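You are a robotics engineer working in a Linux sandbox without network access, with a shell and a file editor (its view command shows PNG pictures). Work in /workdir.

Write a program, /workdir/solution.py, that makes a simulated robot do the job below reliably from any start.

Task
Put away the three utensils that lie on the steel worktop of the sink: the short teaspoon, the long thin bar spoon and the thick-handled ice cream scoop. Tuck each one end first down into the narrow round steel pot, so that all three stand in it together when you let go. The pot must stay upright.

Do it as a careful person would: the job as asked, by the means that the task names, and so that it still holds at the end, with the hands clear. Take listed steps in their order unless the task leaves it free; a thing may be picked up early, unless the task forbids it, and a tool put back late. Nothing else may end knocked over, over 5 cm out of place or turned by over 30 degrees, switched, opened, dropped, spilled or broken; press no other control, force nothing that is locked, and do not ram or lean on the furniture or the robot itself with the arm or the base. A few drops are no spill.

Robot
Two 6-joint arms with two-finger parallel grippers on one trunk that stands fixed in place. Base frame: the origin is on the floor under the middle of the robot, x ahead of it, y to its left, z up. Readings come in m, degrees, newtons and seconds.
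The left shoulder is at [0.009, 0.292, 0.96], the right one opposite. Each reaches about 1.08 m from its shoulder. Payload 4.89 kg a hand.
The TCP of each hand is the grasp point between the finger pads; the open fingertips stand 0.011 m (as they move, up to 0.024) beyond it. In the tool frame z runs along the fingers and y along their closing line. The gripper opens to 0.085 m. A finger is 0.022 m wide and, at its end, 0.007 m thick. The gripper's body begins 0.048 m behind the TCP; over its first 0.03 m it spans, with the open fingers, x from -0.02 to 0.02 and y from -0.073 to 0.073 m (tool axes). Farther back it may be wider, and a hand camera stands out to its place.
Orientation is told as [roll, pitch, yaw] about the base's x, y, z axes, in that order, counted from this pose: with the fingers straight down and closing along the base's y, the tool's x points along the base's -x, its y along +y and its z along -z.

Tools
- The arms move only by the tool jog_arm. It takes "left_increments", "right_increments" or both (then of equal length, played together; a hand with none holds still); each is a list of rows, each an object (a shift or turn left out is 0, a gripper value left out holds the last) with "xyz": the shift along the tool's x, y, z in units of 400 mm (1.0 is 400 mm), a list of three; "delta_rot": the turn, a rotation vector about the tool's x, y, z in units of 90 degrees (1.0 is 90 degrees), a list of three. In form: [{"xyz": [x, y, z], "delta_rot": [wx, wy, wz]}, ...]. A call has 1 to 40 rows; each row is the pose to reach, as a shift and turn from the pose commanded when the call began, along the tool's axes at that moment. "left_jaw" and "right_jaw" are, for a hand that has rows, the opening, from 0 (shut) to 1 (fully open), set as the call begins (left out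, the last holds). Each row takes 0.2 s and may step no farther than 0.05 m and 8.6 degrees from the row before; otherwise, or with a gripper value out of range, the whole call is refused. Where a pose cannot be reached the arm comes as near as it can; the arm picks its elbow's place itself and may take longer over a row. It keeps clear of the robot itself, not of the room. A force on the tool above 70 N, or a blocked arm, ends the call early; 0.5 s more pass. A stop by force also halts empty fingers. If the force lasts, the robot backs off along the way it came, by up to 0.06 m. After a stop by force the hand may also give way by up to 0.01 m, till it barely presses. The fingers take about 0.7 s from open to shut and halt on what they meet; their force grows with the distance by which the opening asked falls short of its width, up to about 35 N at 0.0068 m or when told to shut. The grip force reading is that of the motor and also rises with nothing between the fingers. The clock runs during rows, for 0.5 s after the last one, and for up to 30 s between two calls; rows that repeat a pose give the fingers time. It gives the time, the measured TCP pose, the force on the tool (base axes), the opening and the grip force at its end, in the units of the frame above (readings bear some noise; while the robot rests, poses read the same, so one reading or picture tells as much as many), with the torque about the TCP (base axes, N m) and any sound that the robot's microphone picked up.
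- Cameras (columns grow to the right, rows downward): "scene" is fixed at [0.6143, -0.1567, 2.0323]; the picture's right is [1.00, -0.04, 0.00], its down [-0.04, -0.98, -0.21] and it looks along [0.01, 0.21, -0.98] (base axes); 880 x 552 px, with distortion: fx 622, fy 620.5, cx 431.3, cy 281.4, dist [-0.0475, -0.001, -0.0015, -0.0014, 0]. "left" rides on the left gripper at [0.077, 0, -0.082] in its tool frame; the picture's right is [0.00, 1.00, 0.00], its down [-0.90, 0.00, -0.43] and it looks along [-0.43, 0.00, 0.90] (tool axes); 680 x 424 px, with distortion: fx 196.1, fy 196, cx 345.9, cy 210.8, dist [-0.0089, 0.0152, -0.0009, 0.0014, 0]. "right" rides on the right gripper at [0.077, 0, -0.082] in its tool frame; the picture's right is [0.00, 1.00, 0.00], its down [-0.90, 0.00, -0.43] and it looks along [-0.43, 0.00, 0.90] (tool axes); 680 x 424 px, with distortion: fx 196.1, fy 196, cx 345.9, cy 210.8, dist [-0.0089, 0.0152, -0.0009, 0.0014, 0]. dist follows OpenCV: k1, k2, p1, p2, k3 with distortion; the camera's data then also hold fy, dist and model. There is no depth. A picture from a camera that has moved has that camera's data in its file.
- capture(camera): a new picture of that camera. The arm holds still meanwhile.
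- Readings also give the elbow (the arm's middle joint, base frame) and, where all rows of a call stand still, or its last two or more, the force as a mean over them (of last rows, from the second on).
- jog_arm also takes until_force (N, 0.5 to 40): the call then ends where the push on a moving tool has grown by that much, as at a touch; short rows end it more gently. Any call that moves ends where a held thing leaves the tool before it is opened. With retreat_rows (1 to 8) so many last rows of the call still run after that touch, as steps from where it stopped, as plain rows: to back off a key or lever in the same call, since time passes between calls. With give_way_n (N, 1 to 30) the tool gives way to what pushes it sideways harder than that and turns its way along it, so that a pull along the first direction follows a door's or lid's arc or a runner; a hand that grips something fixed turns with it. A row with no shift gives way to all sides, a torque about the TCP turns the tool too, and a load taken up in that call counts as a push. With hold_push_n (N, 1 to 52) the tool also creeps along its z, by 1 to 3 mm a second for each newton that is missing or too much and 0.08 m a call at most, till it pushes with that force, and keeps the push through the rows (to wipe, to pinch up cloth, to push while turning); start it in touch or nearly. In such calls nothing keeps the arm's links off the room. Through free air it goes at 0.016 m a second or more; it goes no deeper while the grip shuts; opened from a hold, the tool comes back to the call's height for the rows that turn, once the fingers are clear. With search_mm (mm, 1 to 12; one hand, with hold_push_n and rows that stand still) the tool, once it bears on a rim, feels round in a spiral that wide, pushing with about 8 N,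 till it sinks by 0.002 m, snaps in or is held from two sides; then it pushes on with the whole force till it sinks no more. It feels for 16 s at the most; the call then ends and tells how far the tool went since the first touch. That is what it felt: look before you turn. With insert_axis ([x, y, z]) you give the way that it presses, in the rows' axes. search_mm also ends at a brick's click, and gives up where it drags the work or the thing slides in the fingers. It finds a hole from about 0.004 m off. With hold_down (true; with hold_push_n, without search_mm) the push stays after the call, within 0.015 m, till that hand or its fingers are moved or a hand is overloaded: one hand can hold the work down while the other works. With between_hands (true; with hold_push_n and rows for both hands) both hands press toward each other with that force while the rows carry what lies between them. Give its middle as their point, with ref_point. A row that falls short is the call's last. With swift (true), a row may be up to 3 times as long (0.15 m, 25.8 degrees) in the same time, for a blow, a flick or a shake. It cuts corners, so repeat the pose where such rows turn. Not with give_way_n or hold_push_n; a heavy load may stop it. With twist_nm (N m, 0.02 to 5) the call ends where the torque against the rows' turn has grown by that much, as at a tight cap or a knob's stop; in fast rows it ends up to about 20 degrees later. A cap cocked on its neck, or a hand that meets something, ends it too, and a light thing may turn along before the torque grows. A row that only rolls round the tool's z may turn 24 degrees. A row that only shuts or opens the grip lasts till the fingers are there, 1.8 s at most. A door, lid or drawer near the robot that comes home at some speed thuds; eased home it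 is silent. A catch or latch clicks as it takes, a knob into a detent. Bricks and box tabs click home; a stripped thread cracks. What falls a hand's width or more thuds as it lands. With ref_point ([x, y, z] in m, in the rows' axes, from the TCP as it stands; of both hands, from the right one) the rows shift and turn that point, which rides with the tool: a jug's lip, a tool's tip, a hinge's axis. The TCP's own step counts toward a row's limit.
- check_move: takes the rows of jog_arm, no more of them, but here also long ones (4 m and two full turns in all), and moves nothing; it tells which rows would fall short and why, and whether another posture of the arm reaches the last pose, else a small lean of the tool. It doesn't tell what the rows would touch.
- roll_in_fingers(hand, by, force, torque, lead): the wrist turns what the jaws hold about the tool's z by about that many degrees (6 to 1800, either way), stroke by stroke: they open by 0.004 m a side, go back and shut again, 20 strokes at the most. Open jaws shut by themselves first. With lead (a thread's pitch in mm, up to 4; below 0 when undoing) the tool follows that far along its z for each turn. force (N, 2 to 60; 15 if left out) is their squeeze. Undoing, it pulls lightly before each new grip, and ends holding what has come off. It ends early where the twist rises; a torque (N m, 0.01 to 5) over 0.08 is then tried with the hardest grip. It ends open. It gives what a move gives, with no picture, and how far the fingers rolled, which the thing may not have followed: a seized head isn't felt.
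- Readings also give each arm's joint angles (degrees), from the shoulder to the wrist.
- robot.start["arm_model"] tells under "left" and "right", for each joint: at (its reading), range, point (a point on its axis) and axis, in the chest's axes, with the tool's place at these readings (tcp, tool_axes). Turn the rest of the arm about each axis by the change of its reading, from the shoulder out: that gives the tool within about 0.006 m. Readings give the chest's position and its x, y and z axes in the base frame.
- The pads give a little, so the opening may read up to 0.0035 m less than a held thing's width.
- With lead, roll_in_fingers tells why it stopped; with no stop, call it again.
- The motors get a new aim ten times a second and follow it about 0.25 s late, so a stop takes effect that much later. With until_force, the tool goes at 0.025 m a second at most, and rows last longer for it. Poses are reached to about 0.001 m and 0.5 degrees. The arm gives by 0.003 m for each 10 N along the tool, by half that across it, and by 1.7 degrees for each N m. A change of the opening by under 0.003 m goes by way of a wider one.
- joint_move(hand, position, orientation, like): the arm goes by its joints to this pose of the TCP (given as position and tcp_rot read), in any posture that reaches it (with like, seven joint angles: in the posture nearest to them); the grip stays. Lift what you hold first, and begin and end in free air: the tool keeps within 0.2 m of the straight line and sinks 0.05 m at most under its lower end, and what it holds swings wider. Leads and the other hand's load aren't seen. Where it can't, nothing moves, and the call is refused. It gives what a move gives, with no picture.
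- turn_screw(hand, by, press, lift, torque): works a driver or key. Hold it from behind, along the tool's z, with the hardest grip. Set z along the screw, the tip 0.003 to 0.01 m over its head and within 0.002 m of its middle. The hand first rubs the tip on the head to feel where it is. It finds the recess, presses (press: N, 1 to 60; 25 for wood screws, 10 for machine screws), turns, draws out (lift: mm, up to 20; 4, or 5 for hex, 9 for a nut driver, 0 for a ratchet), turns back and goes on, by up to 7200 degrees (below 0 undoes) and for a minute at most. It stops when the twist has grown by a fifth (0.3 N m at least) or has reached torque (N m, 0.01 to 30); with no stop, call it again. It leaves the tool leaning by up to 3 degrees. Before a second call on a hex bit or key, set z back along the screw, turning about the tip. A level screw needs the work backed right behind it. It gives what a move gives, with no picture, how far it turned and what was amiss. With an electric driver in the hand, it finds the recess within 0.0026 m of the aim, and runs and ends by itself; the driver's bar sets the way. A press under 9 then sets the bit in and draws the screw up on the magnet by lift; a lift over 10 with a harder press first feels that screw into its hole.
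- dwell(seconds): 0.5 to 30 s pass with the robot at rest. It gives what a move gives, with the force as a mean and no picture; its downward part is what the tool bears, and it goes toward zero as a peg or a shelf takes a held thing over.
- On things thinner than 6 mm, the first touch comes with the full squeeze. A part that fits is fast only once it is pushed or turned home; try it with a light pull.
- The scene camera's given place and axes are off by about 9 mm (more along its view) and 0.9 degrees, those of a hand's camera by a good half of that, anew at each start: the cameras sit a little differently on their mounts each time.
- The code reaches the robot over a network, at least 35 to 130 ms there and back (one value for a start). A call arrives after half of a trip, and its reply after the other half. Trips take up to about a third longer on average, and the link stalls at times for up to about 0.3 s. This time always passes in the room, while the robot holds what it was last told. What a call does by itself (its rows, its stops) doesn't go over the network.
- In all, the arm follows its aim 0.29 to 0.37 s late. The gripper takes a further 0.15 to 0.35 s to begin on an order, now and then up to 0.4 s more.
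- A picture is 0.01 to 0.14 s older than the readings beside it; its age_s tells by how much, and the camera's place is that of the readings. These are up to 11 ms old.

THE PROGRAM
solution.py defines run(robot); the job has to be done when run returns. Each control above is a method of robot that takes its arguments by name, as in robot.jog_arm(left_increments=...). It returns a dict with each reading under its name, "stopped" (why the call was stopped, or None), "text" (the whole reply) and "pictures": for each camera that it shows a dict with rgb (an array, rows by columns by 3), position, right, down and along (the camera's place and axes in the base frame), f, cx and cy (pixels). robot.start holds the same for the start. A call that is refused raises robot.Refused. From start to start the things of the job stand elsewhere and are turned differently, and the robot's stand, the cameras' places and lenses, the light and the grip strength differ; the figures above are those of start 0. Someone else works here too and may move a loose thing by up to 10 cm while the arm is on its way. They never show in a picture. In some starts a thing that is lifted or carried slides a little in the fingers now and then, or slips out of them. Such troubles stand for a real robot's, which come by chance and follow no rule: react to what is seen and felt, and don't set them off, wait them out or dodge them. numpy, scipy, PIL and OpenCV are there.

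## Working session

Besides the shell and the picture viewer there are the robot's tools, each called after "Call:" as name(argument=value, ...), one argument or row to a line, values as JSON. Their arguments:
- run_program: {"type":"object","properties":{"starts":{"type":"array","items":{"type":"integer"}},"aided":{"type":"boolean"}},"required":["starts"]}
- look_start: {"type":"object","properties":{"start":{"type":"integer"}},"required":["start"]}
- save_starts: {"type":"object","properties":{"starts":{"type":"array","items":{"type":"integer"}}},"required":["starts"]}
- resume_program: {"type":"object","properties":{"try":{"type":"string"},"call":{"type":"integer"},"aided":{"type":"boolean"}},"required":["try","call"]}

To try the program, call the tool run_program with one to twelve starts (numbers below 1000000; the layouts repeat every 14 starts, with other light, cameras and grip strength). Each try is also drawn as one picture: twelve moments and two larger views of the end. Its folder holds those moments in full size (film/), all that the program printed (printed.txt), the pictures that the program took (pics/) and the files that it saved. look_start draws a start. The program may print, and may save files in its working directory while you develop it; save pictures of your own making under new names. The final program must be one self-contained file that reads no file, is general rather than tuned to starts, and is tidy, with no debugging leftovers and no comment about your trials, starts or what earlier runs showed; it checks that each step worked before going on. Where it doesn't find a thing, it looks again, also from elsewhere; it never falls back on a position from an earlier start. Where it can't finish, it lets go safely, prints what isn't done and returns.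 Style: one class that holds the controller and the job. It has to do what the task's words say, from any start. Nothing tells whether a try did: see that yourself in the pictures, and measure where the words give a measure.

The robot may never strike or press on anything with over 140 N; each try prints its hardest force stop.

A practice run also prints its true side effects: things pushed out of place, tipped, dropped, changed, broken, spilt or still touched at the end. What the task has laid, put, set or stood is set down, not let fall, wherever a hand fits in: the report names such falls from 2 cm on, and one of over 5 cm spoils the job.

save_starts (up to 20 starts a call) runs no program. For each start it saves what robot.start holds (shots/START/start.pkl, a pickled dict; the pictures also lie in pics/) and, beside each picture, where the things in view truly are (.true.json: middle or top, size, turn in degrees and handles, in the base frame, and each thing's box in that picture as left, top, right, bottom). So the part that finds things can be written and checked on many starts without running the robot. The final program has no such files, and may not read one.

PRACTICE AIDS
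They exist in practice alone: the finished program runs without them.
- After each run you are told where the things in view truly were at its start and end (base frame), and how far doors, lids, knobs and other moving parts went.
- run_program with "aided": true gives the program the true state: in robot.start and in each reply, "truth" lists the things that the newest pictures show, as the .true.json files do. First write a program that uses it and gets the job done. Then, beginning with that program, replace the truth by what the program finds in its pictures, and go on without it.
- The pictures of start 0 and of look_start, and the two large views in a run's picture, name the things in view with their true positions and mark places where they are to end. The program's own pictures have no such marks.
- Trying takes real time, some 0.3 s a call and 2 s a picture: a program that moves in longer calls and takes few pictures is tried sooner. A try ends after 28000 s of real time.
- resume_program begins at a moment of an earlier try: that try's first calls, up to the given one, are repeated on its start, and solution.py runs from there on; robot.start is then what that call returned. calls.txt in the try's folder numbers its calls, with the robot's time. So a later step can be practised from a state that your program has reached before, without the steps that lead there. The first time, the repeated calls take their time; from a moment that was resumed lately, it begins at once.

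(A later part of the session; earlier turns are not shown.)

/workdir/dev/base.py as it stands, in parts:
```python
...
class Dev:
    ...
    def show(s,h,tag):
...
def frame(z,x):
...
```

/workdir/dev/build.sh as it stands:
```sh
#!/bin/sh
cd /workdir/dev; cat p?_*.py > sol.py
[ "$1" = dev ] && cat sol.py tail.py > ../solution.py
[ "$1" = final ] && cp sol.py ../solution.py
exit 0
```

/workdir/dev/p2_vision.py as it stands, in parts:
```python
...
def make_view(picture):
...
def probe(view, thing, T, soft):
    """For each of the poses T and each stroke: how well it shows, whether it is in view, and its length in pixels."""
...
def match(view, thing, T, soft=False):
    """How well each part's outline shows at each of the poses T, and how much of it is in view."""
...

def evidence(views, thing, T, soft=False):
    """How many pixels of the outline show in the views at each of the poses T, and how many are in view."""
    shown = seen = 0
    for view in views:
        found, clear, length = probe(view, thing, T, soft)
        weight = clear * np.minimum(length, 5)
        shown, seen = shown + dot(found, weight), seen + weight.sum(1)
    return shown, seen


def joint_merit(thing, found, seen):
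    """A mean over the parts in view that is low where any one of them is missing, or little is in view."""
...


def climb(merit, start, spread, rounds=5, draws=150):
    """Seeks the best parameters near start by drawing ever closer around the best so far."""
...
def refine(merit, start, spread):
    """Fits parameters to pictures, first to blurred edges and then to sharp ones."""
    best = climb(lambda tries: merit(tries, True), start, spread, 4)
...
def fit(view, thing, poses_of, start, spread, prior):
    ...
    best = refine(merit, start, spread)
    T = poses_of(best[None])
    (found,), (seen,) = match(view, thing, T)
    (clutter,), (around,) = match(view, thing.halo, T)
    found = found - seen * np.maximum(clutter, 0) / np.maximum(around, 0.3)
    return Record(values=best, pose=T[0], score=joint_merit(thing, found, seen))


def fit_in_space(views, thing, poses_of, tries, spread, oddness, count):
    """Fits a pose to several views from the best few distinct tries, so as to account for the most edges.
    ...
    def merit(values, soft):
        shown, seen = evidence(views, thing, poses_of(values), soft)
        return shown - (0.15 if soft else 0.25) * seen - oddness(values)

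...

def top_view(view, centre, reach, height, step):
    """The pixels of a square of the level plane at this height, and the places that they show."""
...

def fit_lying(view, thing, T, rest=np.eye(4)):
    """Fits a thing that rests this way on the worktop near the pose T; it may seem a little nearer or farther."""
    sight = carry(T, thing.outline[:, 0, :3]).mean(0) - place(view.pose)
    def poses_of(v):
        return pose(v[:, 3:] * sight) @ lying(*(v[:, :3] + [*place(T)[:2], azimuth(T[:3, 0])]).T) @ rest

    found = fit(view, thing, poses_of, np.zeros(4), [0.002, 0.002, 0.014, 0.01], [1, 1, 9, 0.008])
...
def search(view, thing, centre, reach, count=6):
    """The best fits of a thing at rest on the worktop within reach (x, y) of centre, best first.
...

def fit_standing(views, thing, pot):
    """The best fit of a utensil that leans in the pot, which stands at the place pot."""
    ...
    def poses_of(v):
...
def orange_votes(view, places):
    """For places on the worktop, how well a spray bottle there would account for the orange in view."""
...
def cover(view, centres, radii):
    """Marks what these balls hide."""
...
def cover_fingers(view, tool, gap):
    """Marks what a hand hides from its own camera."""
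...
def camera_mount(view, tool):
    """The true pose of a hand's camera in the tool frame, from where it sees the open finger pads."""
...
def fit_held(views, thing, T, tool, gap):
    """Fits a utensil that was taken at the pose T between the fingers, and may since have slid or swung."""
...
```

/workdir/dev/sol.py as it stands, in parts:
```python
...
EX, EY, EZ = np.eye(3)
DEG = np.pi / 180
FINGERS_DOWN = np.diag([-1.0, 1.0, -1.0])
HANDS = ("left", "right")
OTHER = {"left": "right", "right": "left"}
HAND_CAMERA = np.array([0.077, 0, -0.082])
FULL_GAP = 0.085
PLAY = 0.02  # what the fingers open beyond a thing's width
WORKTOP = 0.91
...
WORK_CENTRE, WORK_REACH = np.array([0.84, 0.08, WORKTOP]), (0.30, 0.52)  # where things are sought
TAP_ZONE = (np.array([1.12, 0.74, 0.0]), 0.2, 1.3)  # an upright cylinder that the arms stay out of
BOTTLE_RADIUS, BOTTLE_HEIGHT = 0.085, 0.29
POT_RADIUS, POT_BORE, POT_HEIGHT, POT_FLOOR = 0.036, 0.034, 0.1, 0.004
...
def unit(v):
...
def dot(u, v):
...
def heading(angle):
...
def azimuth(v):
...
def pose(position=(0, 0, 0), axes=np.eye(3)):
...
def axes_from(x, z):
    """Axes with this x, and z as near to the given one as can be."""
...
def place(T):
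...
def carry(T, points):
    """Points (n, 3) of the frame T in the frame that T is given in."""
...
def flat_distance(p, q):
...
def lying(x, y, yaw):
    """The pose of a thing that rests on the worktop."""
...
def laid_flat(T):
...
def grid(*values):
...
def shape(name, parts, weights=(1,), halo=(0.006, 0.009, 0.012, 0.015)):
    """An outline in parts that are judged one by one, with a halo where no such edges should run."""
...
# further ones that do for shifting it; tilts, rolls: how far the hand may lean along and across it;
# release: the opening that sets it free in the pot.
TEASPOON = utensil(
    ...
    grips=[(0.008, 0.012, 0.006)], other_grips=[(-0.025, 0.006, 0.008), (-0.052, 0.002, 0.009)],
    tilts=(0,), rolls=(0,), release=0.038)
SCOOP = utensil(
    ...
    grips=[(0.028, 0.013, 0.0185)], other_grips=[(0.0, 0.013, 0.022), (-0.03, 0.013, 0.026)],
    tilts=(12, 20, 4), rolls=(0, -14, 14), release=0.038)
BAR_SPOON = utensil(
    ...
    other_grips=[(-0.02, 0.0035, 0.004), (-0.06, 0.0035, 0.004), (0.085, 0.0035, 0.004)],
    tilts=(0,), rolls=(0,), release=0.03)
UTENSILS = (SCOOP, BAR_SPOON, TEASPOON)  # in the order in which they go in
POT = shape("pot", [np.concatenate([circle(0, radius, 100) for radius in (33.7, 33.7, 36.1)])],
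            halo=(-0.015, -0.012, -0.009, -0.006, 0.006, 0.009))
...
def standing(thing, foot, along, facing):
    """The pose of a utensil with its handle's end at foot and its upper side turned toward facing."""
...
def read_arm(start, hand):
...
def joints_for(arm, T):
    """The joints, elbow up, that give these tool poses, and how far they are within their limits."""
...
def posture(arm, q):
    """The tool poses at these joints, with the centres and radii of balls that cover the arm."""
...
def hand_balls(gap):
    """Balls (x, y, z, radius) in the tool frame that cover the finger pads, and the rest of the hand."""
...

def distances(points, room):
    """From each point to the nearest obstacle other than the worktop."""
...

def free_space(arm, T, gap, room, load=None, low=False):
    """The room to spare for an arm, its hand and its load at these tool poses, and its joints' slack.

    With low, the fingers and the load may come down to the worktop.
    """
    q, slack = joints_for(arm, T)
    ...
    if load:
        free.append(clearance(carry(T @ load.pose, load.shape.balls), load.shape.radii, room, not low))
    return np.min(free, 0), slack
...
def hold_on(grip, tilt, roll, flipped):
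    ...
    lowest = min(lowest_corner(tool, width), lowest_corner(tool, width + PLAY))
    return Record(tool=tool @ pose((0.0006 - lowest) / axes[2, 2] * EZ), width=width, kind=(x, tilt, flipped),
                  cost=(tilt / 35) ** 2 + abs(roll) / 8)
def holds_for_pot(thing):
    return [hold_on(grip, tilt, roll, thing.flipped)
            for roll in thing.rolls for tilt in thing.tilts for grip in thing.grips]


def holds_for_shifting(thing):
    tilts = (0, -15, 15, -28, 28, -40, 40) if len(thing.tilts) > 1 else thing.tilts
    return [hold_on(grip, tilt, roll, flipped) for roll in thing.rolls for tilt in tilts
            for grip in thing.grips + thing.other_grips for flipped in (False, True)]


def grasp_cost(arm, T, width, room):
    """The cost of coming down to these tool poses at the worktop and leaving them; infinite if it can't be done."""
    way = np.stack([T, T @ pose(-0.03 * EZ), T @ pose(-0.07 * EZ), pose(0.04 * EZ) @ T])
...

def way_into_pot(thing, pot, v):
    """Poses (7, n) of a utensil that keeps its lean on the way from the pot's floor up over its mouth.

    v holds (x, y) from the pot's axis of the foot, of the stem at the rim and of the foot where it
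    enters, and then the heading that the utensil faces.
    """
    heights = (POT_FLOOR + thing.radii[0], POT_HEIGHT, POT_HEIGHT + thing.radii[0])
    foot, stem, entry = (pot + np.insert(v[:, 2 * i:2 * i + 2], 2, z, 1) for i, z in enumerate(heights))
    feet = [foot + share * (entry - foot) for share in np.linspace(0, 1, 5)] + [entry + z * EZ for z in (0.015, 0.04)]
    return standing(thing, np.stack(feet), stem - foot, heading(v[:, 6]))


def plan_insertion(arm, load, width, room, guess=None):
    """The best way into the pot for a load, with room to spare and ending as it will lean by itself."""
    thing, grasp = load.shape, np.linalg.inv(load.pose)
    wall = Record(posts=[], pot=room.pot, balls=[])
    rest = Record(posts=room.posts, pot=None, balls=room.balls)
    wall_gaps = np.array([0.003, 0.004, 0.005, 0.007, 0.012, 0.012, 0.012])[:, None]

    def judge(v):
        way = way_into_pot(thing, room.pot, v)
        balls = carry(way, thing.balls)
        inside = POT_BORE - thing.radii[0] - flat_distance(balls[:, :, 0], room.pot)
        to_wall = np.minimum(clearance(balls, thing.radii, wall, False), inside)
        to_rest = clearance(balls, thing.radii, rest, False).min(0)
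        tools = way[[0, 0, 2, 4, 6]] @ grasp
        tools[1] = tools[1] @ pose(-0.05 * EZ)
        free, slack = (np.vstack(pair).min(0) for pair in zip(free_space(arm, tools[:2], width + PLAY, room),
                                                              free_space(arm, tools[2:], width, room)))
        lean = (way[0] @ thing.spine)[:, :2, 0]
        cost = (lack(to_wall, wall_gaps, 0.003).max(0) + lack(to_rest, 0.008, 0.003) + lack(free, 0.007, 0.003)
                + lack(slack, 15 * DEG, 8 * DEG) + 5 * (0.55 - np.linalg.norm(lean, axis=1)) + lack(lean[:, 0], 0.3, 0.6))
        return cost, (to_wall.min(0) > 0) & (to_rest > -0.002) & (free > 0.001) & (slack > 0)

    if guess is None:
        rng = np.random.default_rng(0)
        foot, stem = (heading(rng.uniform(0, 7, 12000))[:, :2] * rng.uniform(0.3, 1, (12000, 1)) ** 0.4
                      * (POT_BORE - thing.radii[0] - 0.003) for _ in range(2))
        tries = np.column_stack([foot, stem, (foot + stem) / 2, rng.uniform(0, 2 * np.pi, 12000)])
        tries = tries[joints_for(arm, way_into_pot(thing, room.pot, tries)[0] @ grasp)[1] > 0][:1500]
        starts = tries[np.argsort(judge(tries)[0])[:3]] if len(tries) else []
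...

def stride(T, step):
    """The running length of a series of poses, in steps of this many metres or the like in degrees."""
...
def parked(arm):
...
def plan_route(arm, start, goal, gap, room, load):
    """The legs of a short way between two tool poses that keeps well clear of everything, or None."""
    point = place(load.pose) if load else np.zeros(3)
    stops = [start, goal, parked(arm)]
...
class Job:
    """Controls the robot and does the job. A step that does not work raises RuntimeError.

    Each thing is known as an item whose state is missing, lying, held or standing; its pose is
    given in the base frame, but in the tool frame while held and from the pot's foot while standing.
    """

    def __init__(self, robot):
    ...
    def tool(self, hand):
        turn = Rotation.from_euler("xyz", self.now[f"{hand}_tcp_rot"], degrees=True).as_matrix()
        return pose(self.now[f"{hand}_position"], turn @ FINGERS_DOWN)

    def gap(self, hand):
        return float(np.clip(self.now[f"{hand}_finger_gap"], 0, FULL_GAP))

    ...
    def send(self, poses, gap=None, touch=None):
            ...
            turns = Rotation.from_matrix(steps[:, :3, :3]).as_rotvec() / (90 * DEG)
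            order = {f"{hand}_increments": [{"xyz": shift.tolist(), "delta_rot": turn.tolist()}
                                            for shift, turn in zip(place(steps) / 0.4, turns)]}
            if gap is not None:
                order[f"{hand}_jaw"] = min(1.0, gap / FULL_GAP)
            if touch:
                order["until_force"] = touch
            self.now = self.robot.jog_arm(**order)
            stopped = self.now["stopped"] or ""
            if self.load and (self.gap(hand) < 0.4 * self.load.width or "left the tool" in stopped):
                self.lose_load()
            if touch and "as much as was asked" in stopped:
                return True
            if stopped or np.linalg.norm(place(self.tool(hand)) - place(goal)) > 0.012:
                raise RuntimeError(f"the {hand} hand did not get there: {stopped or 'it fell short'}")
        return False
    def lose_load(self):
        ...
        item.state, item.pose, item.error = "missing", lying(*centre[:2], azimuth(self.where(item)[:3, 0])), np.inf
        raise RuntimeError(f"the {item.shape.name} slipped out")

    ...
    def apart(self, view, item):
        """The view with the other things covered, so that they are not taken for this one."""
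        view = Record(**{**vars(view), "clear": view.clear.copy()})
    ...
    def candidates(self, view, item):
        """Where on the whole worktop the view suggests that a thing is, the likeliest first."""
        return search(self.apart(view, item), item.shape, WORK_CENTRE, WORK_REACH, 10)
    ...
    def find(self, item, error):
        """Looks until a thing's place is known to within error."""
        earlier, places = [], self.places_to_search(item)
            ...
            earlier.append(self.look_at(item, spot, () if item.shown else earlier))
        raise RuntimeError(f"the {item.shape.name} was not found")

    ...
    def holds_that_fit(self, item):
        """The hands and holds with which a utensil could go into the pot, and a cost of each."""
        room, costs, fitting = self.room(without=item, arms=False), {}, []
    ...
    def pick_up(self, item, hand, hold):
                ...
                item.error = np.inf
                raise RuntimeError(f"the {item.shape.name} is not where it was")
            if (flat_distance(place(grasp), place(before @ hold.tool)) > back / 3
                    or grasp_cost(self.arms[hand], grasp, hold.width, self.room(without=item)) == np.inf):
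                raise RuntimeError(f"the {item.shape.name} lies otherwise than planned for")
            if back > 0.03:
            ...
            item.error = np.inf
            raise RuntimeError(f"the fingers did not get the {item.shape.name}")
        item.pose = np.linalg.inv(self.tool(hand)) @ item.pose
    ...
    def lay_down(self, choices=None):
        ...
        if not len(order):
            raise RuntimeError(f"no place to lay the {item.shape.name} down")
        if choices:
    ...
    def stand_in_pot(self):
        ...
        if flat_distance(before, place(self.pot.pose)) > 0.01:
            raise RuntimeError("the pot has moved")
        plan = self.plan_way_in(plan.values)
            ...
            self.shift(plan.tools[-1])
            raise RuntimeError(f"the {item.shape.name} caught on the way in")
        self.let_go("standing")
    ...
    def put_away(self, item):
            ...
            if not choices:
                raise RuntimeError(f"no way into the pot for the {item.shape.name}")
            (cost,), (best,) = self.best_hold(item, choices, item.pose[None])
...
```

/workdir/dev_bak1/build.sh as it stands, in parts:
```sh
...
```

```bash
cd /workdir/dev; python - <<'E'
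s=open('p2_vision.py').read()
s=s.replace('''def fit_lying(view, thing, T, rest=np.eye(4)):
    """Fits a thing that rests this way on the worktop near the pose T; it may seem a little nearer or farther."""''','''def fit_lying(view, thing, T):
    """Fits a thing at rest on the worktop near the pose T; it may seem a little nearer or farther than it is."""''').replace(".T) @ rest\n",".T)\n")
a=s.index("    T = poses_of(best[None])\n    (shown,)"); b=s.index('def top_view')
s=s[:a]+'''    T = poses_of(best[None])
    shown, seen = evidence(views, thing, T)[..., 0]
    clutter, around = evidence(views, thing.halo, T)[..., 0]
    shown -= seen * np.maximum(clutter, 0) / (around + 1)
    return Record(values=best, pose=T[0], score=shown.sum() / (seen.sum() + 40), scores=shown / (seen + 40))


'''+s[b:]
s=s.replace('''        shown, seen = evidence(views, thing, poses_of(values), soft)
''','''        shown, seen = evidence(views, thing, poses_of(values), soft).sum(1)
''')
a=s.index("def evidence"); b=s.index('def joint_merit')
s=s[:a]+'''def evidence(views, thing, T, soft=False):
    """How many pixels of the outline show, and how many are in view: (2, views, poses)."""
    counts = []
    for view in views:
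        found, clear, length = probe(view, thing, T, soft)
        weight = clear * np.minimum(length, 5)
        counts.append((dot(found, weight), weight.sum(1)))
    return np.swapaxes(counts, 0, 1)


'''+s[b:]
open('p2_vision.py','w').write(s)

s=open('p1_shapes.py').read()
s=s.replace("# release: the opening that sets it free in the pot.","# release: the opening that sets it free in the pot; sink: how far it may slide down between the\n# opening fingers, being too short to reach the pot's floor while they stay above the rim.")
s=s.replace("tilts=(0,), rolls=(0,), release=0.038)","tilts=(0,), rolls=(0,), release=0.038, sink=0.04)").replace("rolls=(0, -14, 14), release=0.038)","rolls=(0, -14, 14), release=0.038, sink=0)").replace("release=0.03)","release=0.03, sink=0)")
open('p1_shapes.py','w').write(s)

s=open('p3_arm.py').read()
s=s.replace('''def distances(points, room):''','''def arm_balls(arm, T, gap):
    """The centres and radii of balls that cover an arm with its hand at the tool pose T."""
    _, centres, radii = posture(arm, joints_for(arm, T)[0])
    balls = np.vstack(hand_balls(gap))
    return np.vstack([centres, carry(T, balls[:, :3])]), np.r_[radii, balls[:, 3]]


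def distances(points, room):''')
s=s.replace('''def free_space(arm, T, gap, room, load=None, low=False):
    """The room to spare for an arm, its hand and its load at these tool poses, and its joints' slack.

    With low, the fingers and the load may come down to the worktop.
    """''','''def free_space(arm, T, gap, room, load=None, low=False):
    """The room to spare for an arm, its hand and its load at these tool poses, and its joints' slack.

    The load is given as balls in the tool frame. With low, the fingers may come down to the worktop.
    """''')
s=s.replace("free.append(clearance(carry(T @ load.pose, load.shape.balls), load.shape.radii, room, not low))","free.append(clearance(carry(T, load[0]), load[1], room))")
s=s.replace('''    return [hold_on(grip, tilt, roll, thing.flipped)
            for roll in thing.rolls for tilt in thing.tilts for grip in thing.grips]
''','''    return [hold_on(*way) for way in itertools.product(thing.grips, thing.tilts, thing.rolls, (False, True))]
''')
a=s.index('def holds_for_shifting'); b=s.index('def grasp_cost')
s=s[:a]+'''def holds_for_shifting(thing):
    tilts = (0, -15, 15, -28, 28, -40, 40)
    return [hold_on(grip, tilt, roll, flipped) for grip, tilt, roll, flipped
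            in itertools.product(thing.grips + thing.other_grips, tilts, thing.rolls, (False, True))
            if abs(tilt) < 3500 * grip[1] - 3]  # a leaning fingertip passes over what lies low


'''+s[b:]
s=s.replace('''    return Record(tool=tool @ pose((0.0006 - lowest) / axes[2, 2] * EZ), width=width, kind=(x, tilt, flipped),''','''    return Record(tool=tool @ pose((0.0006 - lowest) / axes[2, 2] * EZ), width=width, kind=(x, tilt, flipped),''')
a=s.index('def way_into_pot'); b=s.index('def stride')
s=s[:a]+'''def way_into_pot(thing, pot, v):
    """Poses (7, n) of a utensil that keeps its lean on the way from the pot's floor up over its mouth.

    v holds (x, y) from the pot's axis of the foot, of the stem at the rim and of the foot where it
    enters, then the heading that the utensil faces and the share of its sink that is used.
    """
    heights = (POT_FLOOR + thing.radii[0] + thing.sink * np.clip(v[:, 7], 0, 1), POT_HEIGHT, POT_HEIGHT + thing.radii[0])
    foot, stem, entry = (pot + np.insert(v[:, 2 * i:2 * i + 2], 2, z, 1) for i, z in enumerate(heights))
    feet = [foot + share * (entry - foot) for share in np.linspace(0, 1, 5)] + [entry + z * EZ for z in (0.015, 0.04)]
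    return standing(thing, np.stack(feet), stem - foot, heading(v[:, 6]))


def plan_insertion(arm, thing, grasp, width, room, guess=None):
    """The best way into the pot for a utensil that has the tool at the pose grasp in its frame.

    It has room to spare, and ends much as the utensil will lean by itself, away from the robot.
    """
    wall = Record(posts=[], pot=room.pot, balls=[])
    rest = Record(posts=room.posts, pot=None, balls=room.balls)
    wall_gaps = np.array([0.003, 0.004, 0.005, 0.007, 0.012, 0.012, 0.012])[:, None]

    def judge_utensil(way):
        balls = carry(way, thing.balls)
        inside = POT_BORE - thing.radii[0] - flat_distance(balls[:, :, 0], room.pot)
        to_wall = np.minimum(clearance(balls, thing.radii, wall, False), inside)
        to_rest = clearance(balls, thing.radii, rest, False)
        lean, drop = (way[0] @ thing.spine)[:, :2, 0], balls[0, :, 0, 2] - WORKTOP - POT_FLOOR - thing.radii[0]
        cost = (lack(to_wall, wall_gaps, 0.003).max(0) + lack(to_rest, wall_gaps + 0.002, 0.003).max(0) + (drop / 0.02) ** 2
                + 5 * (0.55 - np.linalg.norm(lean, axis=1)) + lack(lean[:, 0], 0.3, 0.6))
        return cost + 100 * ((to_wall.min(0) < 0) | (to_rest.min(0) < -0.004))

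    def judge_arm(way):
        tools = way[[0, 0, 2, 4, 6]] @ grasp
        tools[1] = tools[1] @ pose(-0.06 * EZ)
        free, slack = (np.vstack(pair).min(0) for pair in zip(free_space(arm, tools[:2], thing.release, room),
                                                              free_space(arm, tools[2:], width, room)))
        return lack(free, 0.007, 0.003) + lack(slack, 15 * DEG, 8 * DEG) + 100 * ((free < 0.001) | (slack < 0))

    def judge(v):
        way = way_into_pot(thing, room.pot, v)
        return judge_utensil(way) + judge_arm(way)

    starts = [guess]
    if guess is None:
        rng, count = np.random.default_rng(0), 2500
        foot, stem, entry = (heading(rng.uniform(0, 7, count))[:, :2] * rng.uniform(0.1, 1, (count, 1)) ** 0.3
                             * (POT_BORE - thing.radii[0] - 0.003) for _ in range(3))
        tries = np.column_stack([foot, stem, (foot + stem + entry) / 3, rng.uniform(0, 7, count), np.full(count, 0.85)])
        tries = tries[np.argsort(judge_utensil(way_into_pot(thing, room.pot, tries)))[:250]]
        tries = (tries[:, None] + np.outer(np.arange(0, 360, 20) * DEG, np.eye(8)[6])).reshape(-1, 8)
        tries = tries[joints_for(arm, way_into_pot(thing, room.pot, tries)[0] @ grasp)[1] > 0][:1200]
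        starts = tries[np.argsort(judge(tries))[:4]] if len(tries) else []
    ends = [climb(lambda v: -judge(v), start, [0.004] * 6 + [0.2, 0.08], 7, 100) for start in starts]
    cost, values = min(((judge(end[None])[0], end) for end in ends), key=lambda end: end[0], default=(np.inf, None))
    return Record(cost=cost if cost < 100 else np.inf, values=values)


def viewpoints(arm, target):
    """Tool poses from which the hand's camera has target in the free middle of its view."""
    yaw, lean, swerve, distance = grid(np.arange(0, 360, 40) * DEG, np.array([0, 20, 35, 48, 60]) * DEG,
                                       np.arange(-120, 121, 24) * DEG, (0.18, 0.22, 0.27, 0.33, 0.4)).T
    z = np.sin(lean)[:, None] * heading(azimuth(target - arm.base) + swerve) - np.cos(lean)[:, None] * EZ
    axes = axes_from(np.cross(heading(yaw + swerve), z), z)
    return pose(target, axes) @ pose(-np.outer(distance, unit(EZ - 0.15 * EX)) - HAND_CAMERA)


'''+s[b:]
s=s.replace("point = place(load.pose) if load else np.zeros(3)","point = load[0].mean(0) if load else np.zeros(3)")
open('p3_arm.py','w').write(s)
E
cat > p4_job.py <<'E'
# ---------------------------------------------------------------- the job

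SURE, LIKELY, FAINT = 0.6, 0.45, 0.36  # scores of a fit
CLOSE, NEAR, ROUGH = 0.005, 0.015, 0.035  # how far off a place may be; the scene camera gives a rough one
SWAY = 0.12  # how far a load may have swung unseen in the fingers, in radians
STEPS = 24  # the most steps spent on one utensil in one pass


class Job:
    """Controls the robot and does the job.

    A step that does not work raises RuntimeError, or LookupError where a thing is nowhere to be seen.
    Each thing is known as an item whose state is missing, lying, held or standing; its pose is
    given in the base frame, but in the tool frame while held and from the pot's foot while standing.
    """

    def __init__(self, robot):
        self.robot, self.now = robot, robot.start
        self.arms = {hand: read_arm(robot.start, hand) for hand in HANDS}
        self.mounts = {hand: camera_mount(make_view(robot.start["pictures"][hand]), self.tool(hand)) for hand in HANDS}
        self.items = [Record(shape=thing, state="missing", pose=None, error=np.inf, shown=False,
                             failed_places=[], failed_holds=[]) for thing in (POT, *UTENSILS)]
        self.pot, *self.utensils = self.items
        self.load = None
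        self.pot_views, self.pot_checked = [], False  # since the pot was last touched
        self.snags = []  # places in the pot where the load's foot has caught
        self.supported = []  # places where things have been seen on the worktop
        self.spots = grid(np.arange(0.6, 1.25, 0.01), np.arange(-0.6, 0.8, 0.01), [WORKTOP])[None]
        self.orange = np.zeros(self.spots.shape[:2])
        self.rng = np.random.default_rng(0)

    # ------------------------------------------------------------ what is known

    def tool(self, hand):
        turn = Rotation.from_euler("xyz", self.now[f"{hand}_tcp_rot"], degrees=True).as_matrix()
        return pose(self.now[f"{hand}_position"], turn @ FINGERS_DOWN)

    def gap(self, hand):
        return float(np.clip(self.now[f"{hand}_finger_gap"], 0, FULL_GAP))

    def body(self, hand):
        return arm_balls(self.arms[hand], self.tool(hand), self.gap(hand))

    def free_hands(self):
        return [OTHER[self.load.hand]] if self.load else HANDS

    def where(self, item):
        if item.state == "held":
            return self.tool(item.hand) @ item.pose
        return self.pot.pose @ item.pose if item.state == "standing" else item.pose

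    def foot(self, item):
        return carry(self.where(item), item.shape.ends)[0]

    def contents(self):
        return [item for item in self.utensils if item.state == "standing"]

    def load_balls(self, hand, sway):
        if hand in self.free_hands():
            return None
        centres = carry(self.load.pose, self.load.shape.balls)
        return centres, self.load.shape.radii + sway * np.linalg.norm(centres, axis=1)

    def room(self, hand=None, without=None):
        """What a hand has to keep clear of, or either hand with the other one out of the way.

        What is only roughly known is taken larger.
        """
        room = Record(posts=[TAP_ZONE], pot=None, balls=[self.body(OTHER[hand])] if hand else [])
        if self.orange.max() > 1:
            room.posts.append((self.spots[0, self.orange.argmax()], BOTTLE_RADIUS, WORKTOP + BOTTLE_HEIGHT))
        for item in self.items:
            if item.pose is None or item is without or (item is self.load and hand == item.hand):
                continue
            error = max(item.error, self.pot.error) if item.state == "standing" else item.error
            doubt = np.clip(error - CLOSE, 0, ROUGH)
            if item is not self.pot:
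                room.balls.append((carry(self.where(item), item.shape.balls), item.shape.radii + doubt))
                continue
            room.pot = place(item.pose)
            if doubt:
                room.posts.append((room.pot, POT_RADIUS + doubt, WORKTOP + POT_HEIGHT))
        return room

    def pot_touched(self):
        self.pot_views, self.pot_checked, self.pot.error = [], False, max(self.pot.error, 2 * CLOSE)

    # ------------------------------------------------------------ moving

    def send(self, hand, poses, gap=None, touch=None):
        """Runs a hand through the poses. With touch, it stops at that force and tells if it did."""
        poses = np.concatenate([poses, poses[-1:]])
        while len(poses):
            count = min(40, np.searchsorted(stride(poses, 1.0), 22))
            steps, goal, poses = np.linalg.inv(self.tool(hand)) @ poses[:count], poses[count - 1], poses[count:]
            turns = Rotation.from_matrix(steps[:, :3, :3]).as_rotvec() / (90 * DEG)
            order = {f"{hand}_increments": [{"xyz": shift.tolist(), "delta_rot": turn.tolist()}
                                            for shift, turn in zip(place(steps) / 0.4, turns)]}
            if gap is not None:
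                order[f"{hand}_jaw"] = min(1.0, gap / FULL_GAP)
            if touch:
                order["until_force"] = touch
            self.now = self.robot.jog_arm(**order)
            stopped = self.now["stopped"] or ""
            if self.load and (self.gap(self.load.hand) < 0.4 * self.load.width or "left the tool" in stopped):
                self.lose_load()
            if touch and "as much as was asked" in stopped:
                return True
            if stopped or np.linalg.norm(place(self.tool(hand)) - place(goal)) > 0.012:
                raise RuntimeError(f"the {hand} hand did not get there: {stopped or 'it fell short'}")
        return False

    def shift(self, hand, goal, step=0.015, **options):
        return self.send(hand, rows_along(straight(self.tool(hand), goal), step), **options)

    def set_fingers(self, hand, gap):
        self.now = self.robot.jog_arm(**{f"{hand}_increments": [{}], f"{hand}_jaw": min(1.0, gap / FULL_GAP)})

    def route(self, hand, goal, gap=None, sway=SWAY):
        return plan_route(self.arms[hand], self.tool(hand), goal, gap or self.gap(hand), self.room(hand),
                          self.load_balls(hand, sway))

    def follow(self, hand, legs, gap=None):
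        if not legs:
            raise RuntimeError(f"no free way for the {hand} hand")
        step = 0.038 if hand in self.free_hands() else 0.028
        self.send(hand, np.concatenate([rows_along(leg, step) for leg in legs]), gap)

    def travel(self, hand, goal, gap=None, sway=SWAY):
        self.follow(hand, self.route(hand, goal, gap, sway), gap)

    def is_parked(self, hand):
        return np.linalg.norm(place(self.tool(hand)) - place(parked(self.arms[hand]))) < 0.02

    def park(self, hand):
        if hand in self.free_hands() and not self.is_parked(hand):
            self.travel(hand, parked(self.arms[hand]))

    # ------------------------------------------------------------ seeing

    def view(self, camera, picture=None):
        view = make_view(picture or self.robot.capture(camera=camera)["pictures"][camera])
        view.error = ROUGH if camera == "scene" else 0
        for hand in HANDS:
            if hand == camera:
                view.pose = self.tool(hand) @ self.mounts[hand]
                cover_fingers(view, self.tool(hand), self.gap(hand))
            else:
                cover(view, *self.body(hand))
        self.orange += orange_votes(view, self.spots)
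        return view

    def apart(self, view, item):
        """The view with the other things covered, so that they are not taken for this one."""
        view = Record(**{**vars(view), "clear": view.clear.copy()})
        for other in self.items:
            if other is item or other.state == "missing" or not (other.shown or other.error < NEAR):
                continue
            if other is self.pot and item.state in ("held", "standing"):
                cover(view, place(other.pose) + POT_RADIUS * heading(np.linspace(0, 7, 99)) + POT_HEIGHT * EZ, 0.001)
            elif not (item is self.pot and other.state == "lying"):
                cover(view, carry(self.where(other), other.shape.balls), other.shape.radii)
        return view

    def aligned(self, view):
        """A view of the pot, shifted so that it shows the pot just where that is known to be."""
        pot = place(self.pot.pose)
        return Record(**{**vars(view), "pose": pose(pot - view.pot_shown) @ view.pose, "pot": pot})

    def note(self, view, item, fits, anywhere):
        """Takes the best fit of a thing on the worktop, if it is closer than what is known or shows it elsewhere."""
        best, item.shown = 0, False
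        for found in fits:
            sight = place(view.pose) - place(found.pose)
            error = view.error or 0.012 * (sight @ sight) / sight[2]
            ends = carry(found.pose, item.shape.ends)
            agrees = item.state == "lying" and (flat_distance(ends, carry(item.pose, item.shape.ends)).max()
                                                < 1.5 * (error + item.error))
            score = found.score - 0.06 * sum(flat_distance(ends, failed).max() < NEAR for failed in item.failed_places)
            needed = FAINT if agrees and item.error < NEAR else LIKELY if agrees or anywhere else np.inf
            if score > needed and score + 0.15 * agrees > best:
                best, item.shown = score + 0.15 * agrees, True
                taken = found.pose, agrees, error if agrees or score > SURE else max(error, 1.5 * NEAR)
        if not item.shown:
            return
        T, agrees, error = taken
        if item is self.pot:
            view.pot_shown = place(T)
            if not agrees:
                self.pot_touched()
        if not agrees or error < 1.3 * item.error:
            item.state, item.pose, item.error = "lying", T, error

    def track(self, view, item, spot=None):
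        """Looks for a thing on the worktop where it was last seen and, if need be, round about there or spot."""
        clear, fits, anywhere = self.apart(view, item), [], spot is not None or item is self.pot
        if item.state == "lying" and match(clear, item.shape, item.pose[None])[1][0] @ item.shape.weights > 0.45 and (
                view.error or np.linalg.norm(place(item.pose) - place(view.pose)) < 0.55):
            fits.append(fit_lying(clear, item.shape, item.pose))
        if (fits or spot is not None) and (item.error > NEAR or anywhere and not (fits and fits[0].score > SURE)):
            fits += search(clear, item.shape, place(item.pose) if spot is None else spot, (0.14, 0.14))
        self.note(view, item, fits, anywhere)

    def observe(self, hand, sought=None, spot=None):
        """Takes a picture with a hand's camera and brings up to date all that it shows."""
        view = self.view(hand)
        for item in self.items:
            if item is sought or item.state == "lying":
                self.track(view, item, spot if item is sought else None)
        if sought is self.pot and self.pot.shown and not self.pot_checked:
            self.pot_views.append(view)
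            for item in self.contents():
                self.track_standing(item)
        return view

    def track_standing(self, item):
        views = [self.apart(self.aligned(view), item) for view in self.pot_views]
        found = fit_standing(views, item.shape, place(self.pot.pose))
        item.shown = found.score > FAINT
        if item.shown:
            item.pose, item.error = np.linalg.inv(self.pot.pose) @ found.pose, 0

    def track_load(self):
        """Sees from the side where the pot is, and from both hands how the load sits in the fingers."""
        item, tool = self.load, self.tool(self.load.hand)
        side, item.shown = self.observe(OTHER[item.hand], self.pot, place(self.pot.pose)), False
        if self.pot.shown:
            views = [self.apart(view, item) for view in (self.aligned(side), self.view(item.hand))]
            found = fit_held(views, item.shape, tool @ item.taken, tool, item.width)
            item.shown = found.scores[0] > 0.25
            if item.shown:
                item.pose = np.linalg.inv(tool) @ found.pose

    def go_to_see(self, target, earlier, tools=None):
        """Brings a free hand to where it has a good view of target, away from earlier camera places.

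        Given the tool poses of the load's way into the pot, it watches that from the side and leaves it free.
        Returns the hand, or None if neither can go.
        """
        choices = []
        for hand in self.free_hands():
            arm, room = self.arms[hand], self.room(hand if self.load else None)
            T = viewpoints(arm, target)
            eyes = place(T @ pose(HAND_CAMERA))
            sight, distance = unit(target - eyes), np.linalg.norm(target - eyes, axis=1)
            in_the_way = distances(target + np.linspace(0.25, 0.9, 8)[:, None, None] * (eyes - target), room).min(0)
            cost = (8 * distance + lack(in_the_way, 0.025, 0.02) + 0.4 * joint_travel(arm, self.tool(hand), T)
                    + (not self.is_parked(OTHER[hand])) + 0.3 * self.rng.random(len(T)))
            if tools is None:
                cost += lack(-sight[:, 2], 0.9, 0.15)
            else:
                swing = unit(np.cross(tools[0, :3, 1], EZ))
                cost += ((sight[:, 2] + 0.7) / 0.12) ** 2 + ((np.abs(sight @ swing) - 0.25) / 0.2) ** 2 + 6 * distance
                room.balls += [arm_balls(self.arms[OTHER[hand]], tool, self.load.shape.release) for tool in tools[[0, -1]]]
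            for before in earlier:
                cost += lack(np.linalg.norm(eyes - before, axis=1), 0.15, 0.07)
            free, slack = free_space(arm, T, FULL_GAP, room)
            cost += lack(free, 0.055, 0.02) + np.where((free < 0.02) | (slack < 3 * DEG), np.inf, 0)
            choices += [(cost[i], hand, T[i], eyes[i]) for i in np.argsort(cost)[:5] if cost[i] < np.inf]
        for _, hand, T, eye in sorted(choices, key=lambda choice: choice[0]):
            self.park(OTHER[hand])
            if legs := self.route(hand, T, FULL_GAP):
                earlier.append(eye)
                self.follow(hand, legs, FULL_GAP)
                return hand
        return None

    def look_at(self, item, spot, earlier):
        if hand := self.go_to_see(spot + (POT_HEIGHT if item is self.pot else 0.01) * EZ, earlier):
            self.observe(hand, item, spot)

    def candidates(self, view, item):
        """Where on the whole worktop the view suggests that a thing is, the likeliest first."""
        return search(self.apart(view, item), item.shape, WORK_CENTRE, WORK_REACH, 10)

    def places_to_search(self, item):
        if item.pose is not None:
            yield place(item.pose) * [1, 1, 0] + WORKTOP * EZ
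        for hand in HANDS:
            self.park(hand)
        tried = []
        for found in self.candidates(self.view("scene"), item):
            if len(tried) < 3 and all(flat_distance(place(found.pose), spot) > 0.05 for spot in tried):
                tried.append(place(found.pose))
                yield tried[-1]
        yield from WORK_CENTRE + grid((-0.1, 0.12), (0, -0.24, 0.24), [0])

    def find(self, item, error):
        """Looks until a thing's place is known to within error."""
        earlier, places = [], self.places_to_search(item)
        for _ in range(14):
            if item.state == "lying" and item.error <= error:
                return
            spot = place(item.pose) if earlier and item.shown else next(places, None)
            if spot is None:
                break
            self.look_at(item, spot, earlier)
        raise LookupError(f"the {item.shape.name} was not found")

    def take_stock(self):
        """Notes what the first pictures show."""
        pictures = self.robot.start["pictures"]
        for hand in HANDS:
            self.view(hand, pictures[hand])
        view = self.view("scene", pictures["scene"])
        for item in self.items:
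            self.note(view, item, self.candidates(view, item), True)
        self.supported = [place(item.pose) for item in self.items if item.shown]

    def check_pot(self):
        """Looks until the pot's place is known closely and what should stand in it has been seen there.

        What does not show there is sought on the worktop; if it is not there either, the others hide it.
        """
        self.find(self.pot, CLOSE)
        earlier = [place(view.pose) for view in self.pot_views]
        for _ in range(4):
            if all(item.shown and len(self.pot_views) > 1 for item in self.contents()):
                break
            self.look_at(self.pot, place(self.pot.pose), earlier)
        for item in self.contents():
            if not item.shown:
                presumed, item.pose, item.state = item.pose, self.where(item), "missing"
                try:
                    self.find(item, NEAR)
                except LookupError:
                    item.state, item.pose, item.error, item.shown = "standing", presumed, 0, False
        self.pot_checked = True

    # ------------------------------------------------------------ picking up and laying down

    def holds_that_fit(self, item):
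        """The hands and holds with which a utensil could go into the pot, and a cost of each."""
        room, costs, fitting = self.room(without=item), {}, []
        for hand, hold in itertools.product(HANDS, holds_for_pot(item.shape)):
            if (hand, hold.kind) not in costs:
                costs[hand, hold.kind] = plan_insertion(self.arms[hand], item.shape, hold.tool, hold.width, room).cost
            fitting.append((costs[hand, hold.kind] + hold.cost, hand, hold))
        return [choice for choice in fitting if choice[0] < np.inf]

    def hold_costs(self, item, choices, poses):
        """The cost of picking a utensil up by each of the choices from each of the poses."""
        room = self.room(without=item)
        return np.array([cost + item.failed_holds.count((hand, hold.kind))
                         + grasp_cost(self.arms[hand], poses @ hold.tool, hold.width, room) for cost, hand, hold in choices])

    def resting_places(self, item):
        """Free poses for a utensil within the part of the worktop that is known to bear things, and a cost of each."""
        low, high = (limit(self.supported + [place(self.pot.pose)], 0) for limit in (np.min, np.max))
        poses = lying(*self.rng.uniform([low[0], low[1], 0], [high[0] + 0.1, high[1], 2 * np.pi], (2500, 3)).T)
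        balls = carry(poses, item.shape.balls)
        free = clearance(balls, item.shape.radii, self.room(without=item), False)
        inside = np.min([balls[..., 0] - low[0] - 0.03, balls[..., 1] - low[1], high[1] - balls[..., 1]], (0, 2))
        cost = lack(free, 0.06, 0.02) + lack(inside, 0.04, 0.025) + 5 * flat_distance(place(poses), place(self.where(item)))
        best = [i for i in np.argsort(cost)[:500] if free[i] > 0.01]
        return poses[best], cost[best]

    def fetch(self, item):
        """Picks a utensil up for the pot or, if it lies badly for that, moves it to where it lies well."""
        self.find(item, NEAR)
        choices = self.holds_that_fit(item)
        if not choices:
            self.pot_touched()
            raise RuntimeError(f"no way into the pot for the {item.shape.name}")
        direct, detour = self.hold_costs(item, choices, item.pose[None])[:, 0], 6
        if direct.min() > min(choice[0] for choice in choices) + detour:
            poses, onward = self.resting_places(item)
            onward += self.hold_costs(item, choices, poses).min(0)
            others = [(hold.cost, hand, hold) for hand in HANDS for hold in holds_for_shifting(item.shape)]
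            here = self.hold_costs(item, others, item.pose[None])[:, 0]
            best = np.argsort(here)[:12]
            totals = here[best] + (self.hold_costs(item, [others[i] for i in best], poses) + onward).min(1)
            if totals.min() + detour < direct.min():
                self.pick_up(item, *others[best[totals.argmin()]][1:])
                self.lay_down(poses, onward)
                return
        if direct.min() == np.inf:
            item.error = ROUGH
            raise RuntimeError(f"the {item.shape.name} cannot be got at")
        self.pick_up(item, *choices[direct.argmin()][1:])

    def pick_up(self, item, hand, hold):
        item.failed_holds.append((hand, hold.kind))
        self.park(OTHER[hand])
        opening = hold.width + PLAY
        self.travel(hand, item.pose @ hold.tool @ pose(-0.07 * EZ), opening + 0.02)
        for back in (0.07, 0.03):
            before = item.pose
            self.observe(hand, item, place(item.pose))
            grasp = item.pose @ hold.tool
            if not item.shown:
                item.state, item.error = "missing", np.inf
                raise RuntimeError(f"the {item.shape.name} is not where it was")
            if (flat_distance(place(grasp), place(before @ hold.tool)) > back / 3 or item.error > NEAR
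                    or grasp_cost(self.arms[hand], grasp, hold.width, self.room(hand, item)) == np.inf):
                raise RuntimeError(f"the {item.shape.name} lies otherwise than planned for")
            if back > 0.03:
                self.shift(hand, grasp @ pose(-0.03 * EZ), gap=opening)
        if not (self.reach_worktop(hand, grasp, opening) and self.close_on(item, hand, hold)):
            self.set_fingers(hand, opening)
            self.shift(hand, grasp @ pose(-0.06 * EZ))
            item.failed_places.append(carry(item.pose, item.shape.ends))
            item.state, item.error = "missing", np.inf
            raise RuntimeError(f"the fingers did not get the {item.shape.name}")
        item.failed_holds.pop()
        self.shift(hand, pose(0.04 * EZ) @ self.tool(hand), 0.01)

    def reach_worktop(self, hand, grasp, opening):
        """Feels for the worktop with the open fingers and stops just off it; tells if nothing was in the way."""
        depth = (lowest_corner(grasp, opening) - WORKTOP + 0.002) / -grasp[2, 2]
        if (self.shift(hand, grasp @ pose(-0.012 * EZ), 0.005, touch=3)
                or self.shift(hand, grasp @ pose(depth * EZ), 0.002, touch=3)):
            height = lowest_corner(self.tool(hand), opening) - WORKTOP
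            if height > 0.004:
                return False
            grasp = pose(height * EZ) @ grasp
        for _ in range(3):
            self.shift(hand, grasp, 0.003)
            if abs(self.tool(hand)[2, 3] - grasp[2, 3]) < 0.0005:
                break
        return True

    def close_on(self, item, hand, hold):
        """Shuts the fingers and makes the utensil the load, if they hold it at the place that was meant."""
        self.set_fingers(hand, 0)
        if abs(self.gap(hand) - hold.width) > 0.0015 + 0.15 * hold.width:
            return False
        self.observe(hand, item, place(item.pose))
        tool = self.tool(hand)
        meant = laid_flat(tool @ np.linalg.inv(hold.tool))
        offset = place(np.linalg.inv(meant) @ item.pose)
        if np.linalg.norm(offset) > 0.02 and item.error < NEAR:
            return False
        item.pose = item.taken = np.linalg.inv(tool) @ meant @ pose(np.clip(offset[0], -0.02, 0.02) * EX)
        item.state, item.error, item.hand, item.width, item.balks = "held", 0, hand, self.gap(hand), 0
        self.load = item
        return True

    def unload(self, in_pot):
        """Notes that the load is out of the hand, in the pot or on the worktop, and returns it."""
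        item, self.load, self.snags = self.load, None, []
        T, height = self.where(item), self.foot(item)[2] - WORKTOP - POT_FLOOR - item.shape.radii[0]
        item.error, item.shown = ROUGH, False
        if in_pot:
            item.state, item.pose = "standing", np.linalg.inv(self.pot.pose) @ pose(-height * EZ) @ T
            self.pot_touched()
        else:
            item.state, item.pose = "lying", laid_flat(T)
        return item

    def lose_load(self):
        foot = self.foot(self.load)
        if max(foot[2], self.tool(self.load.hand)[2, 3]) > WORKTOP + POT_HEIGHT:
            self.pot_touched()
        item = self.unload(flat_distance(foot, place(self.pot.pose)) < POT_RADIUS + 0.01 and foot[2] > WORKTOP + 0.003
                           and self.where(self.load)[2, 0] > 0.7)
        if item.state == "lying":
            item.state, item.error = "missing", np.inf
        self.set_fingers(item.hand, item.width + PLAY)
        raise RuntimeError(f"the {item.shape.name} slipped out")

    def lay_down(self, poses, costs):
        """Lays the load on the worktop at the best of these poses."""
        item, hand = self.load, self.load.hand
        self.park(OTHER[hand])
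        arm, tools = self.arms[hand], poses @ np.linalg.inv(item.taken)
        costs = costs + grasp_cost(arm, tools, item.width, self.room(hand)) + 0.3 * joint_travel(arm, self.tool(hand), tools)
        for goal in tools[np.argsort(costs)[:min(8, np.isfinite(costs).sum())]]:
            if legs := self.route(hand, pose(0.045 * EZ) @ goal):
                break
        else:
            raise RuntimeError(f"no place to lay the {item.shape.name} down")
        self.follow(hand, legs)
        if not self.shift(hand, pose(0.008 * EZ) @ goal, 0.005, touch=3):
            self.shift(hand, pose(-0.003 * EZ) @ goal, 0.002, touch=3)
        item.pose = item.taken
        self.unload(False).error = 0.01
        self.set_fingers(hand, item.width + PLAY)
        self.shift(hand, self.tool(hand) @ pose(-0.06 * EZ), 0.008)

    # ------------------------------------------------------------ into the pot

    def plan_way_in(self, guess=None):
        """The load's way into the pot, near to guess if that will do, with its tool poses from the floor up."""
        item, room = self.load, self.room(self.load.hand)
        room.balls += [(room.pot + snag[None], np.array([0.004])) for snag in self.snags]
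        grasp = np.linalg.inv(item.pose)
        plan = plan_insertion(self.arms[item.hand], item.shape, grasp, item.width, room, guess)
        if plan.cost == np.inf:
            if guess is not None:
                return self.plan_way_in()
            raise RuntimeError(f"no way into the pot for the {item.shape.name} as it is held")
        way = way_into_pot(item.shape, room.pot, plan.values[None])[:, 0]
        plan.tools, plan.feet = way @ grasp, carry(way, item.shape.ends)[:, 0] - room.pot
        return plan

    def wait_by_pot(self, plan):
        """Brings the load near the top of its way, where it has room even if it has swung in the fingers."""
        hand, across = self.load.hand, np.arange(-0.06, 0.061, 0.02)
        offsets = grid(across, across, (0, 0.025, 0.05, 0.08))
        T = pose(offsets) @ plan.tools[-1]
        free, slack = free_space(self.arms[hand], T, self.load.width, self.room(hand), self.load_balls(hand, SWAY))
        cost = lack(free, 0.02, 0.005) + lack(slack, 5 * DEG, 2 * DEG) + np.linalg.norm(offsets, axis=1) / 0.02
        self.travel(hand, T[cost.argmin()])

    def line_up(self, plan):
        """Brings the load's foot just over the mouth while the free hand watches, and returns the plan from there."""
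        item, earlier = self.load, []
        item.shown = False
        for _ in range(7):
            if not item.shown:
                mouth = place(self.pot.pose) + (POT_HEIGHT + 0.025) * EZ
                if len(earlier) == 3 or not self.go_to_see(mouth, earlier, plan.tools):
                    break
            self.track_load()
            if not self.pot_checked:
                raise RuntimeError("the pot has moved")
            if item.shown:
                miss = self.foot(item) - place(self.pot.pose) - plan.feet[-2]
                if np.linalg.norm(miss) < 0.006:
                    plan.tools = pose(place(self.tool(item.hand)) - miss - place(plan.tools[-2])) @ plan.tools
                    return plan
                plan = self.plan_way_in(plan.values)
                self.travel(item.hand, plan.tools[-2], sway=0)
        self.pot_touched()
        raise RuntimeError(f"the {item.shape.name} was not seen in line with the pot")

    def stand_in_pot(self):
        item, hand = self.load, self.load.hand
        self.track(self.view("scene"), self.pot)
        if not self.pot_checked:
            raise RuntimeError("the pot has moved")
        item.balks += 1
        self.park(OTHER[hand])
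        plan = self.plan_way_in()
        self.wait_by_pot(plan)
        plan = self.line_up(plan)
        entry, end = plan.tools[4], plan.tools[0]
        if item.shape.sink == 0:
            end = pose(-0.004 * EZ) @ end
        self.shift(hand, plan.tools[-2])
        met = (self.shift(hand, entry, 0.004, touch=2.5) or self.shift(hand, straight(end, entry)([0.1])[0], 0.003, touch=2.5)
               or self.shift(hand, end, 0.0015, touch=2.5))
        if met and self.foot(item)[2] - WORKTOP > min(plan.feet[0, 2] + 0.012 * item.balks + 0.005, 0.05):
            self.snags.append(self.foot(item) - place(self.pot.pose) - 0.005 * EZ)
            self.pot_touched()
            if self.tool(hand)[2, 3] < entry[2, 3]:
                self.shift(hand, entry, 0.005)
            self.shift(hand, plan.tools[-1], 0.008)
            raise RuntimeError(f"the {item.shape.name} caught on the way in")
        self.unload(True)
        for gap in np.linspace(item.width, item.shape.release, 7 if item.shape.sink else 2)[1:]:
            self.set_fingers(hand, gap)
        self.shift(hand, self.tool(hand) @ pose(-0.06 * EZ), 0.008)
        self.observe(OTHER[hand], self.pot, place(self.pot.pose))

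    # ------------------------------------------------------------ the whole

    def put_away(self, item):
        """Goes on step by step, whatever comes between, until a utensil stands in the pot or cannot be found."""
        for _ in range(STEPS):
            try:
                if not self.pot_checked:
                    self.check_pot()
                elif item.state == "standing":
                    return
                elif not self.load:
                    self.fetch(item)
                elif self.load is item and item.balks < 3:
                    self.stand_in_pot()
                else:
                    self.lay_down(*self.resting_places(self.load))
            except LookupError as trouble:
                print(trouble)
                return
            except (RuntimeError, self.robot.Refused) as trouble:
                print(trouble)

    def finish(self):
        """Lays down what is still in a hand, takes the hands away and tells what is not done."""
        for _ in range(4):
            try:
                if self.load:
                    self.lay_down(*self.resting_places(self.load))
                for hand in sorted(HANDS, key=lambda _: self.rng.random()):
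                    self.park(hand)
                break
            except (RuntimeError, self.robot.Refused) as trouble:
                print(trouble)
        for item in self.utensils:
            if item.state != "standing":
                print(f"Not done: the {item.shape.name} is not in the pot.")
            elif not (item.shown and self.pot_checked):
                print(f"Not confirmed: the {item.shape.name} was let go in the pot, but could not be seen there.")

    def run(self):
        self.take_stock()
        for item in 2 * self.utensils:
            self.put_away(item)
        self.finish()


def run(robot):
    Job(robot).run()
E
./build.sh none; python -c "import sol"; wc -l sol.py
```

```text
1407 sol.py
```

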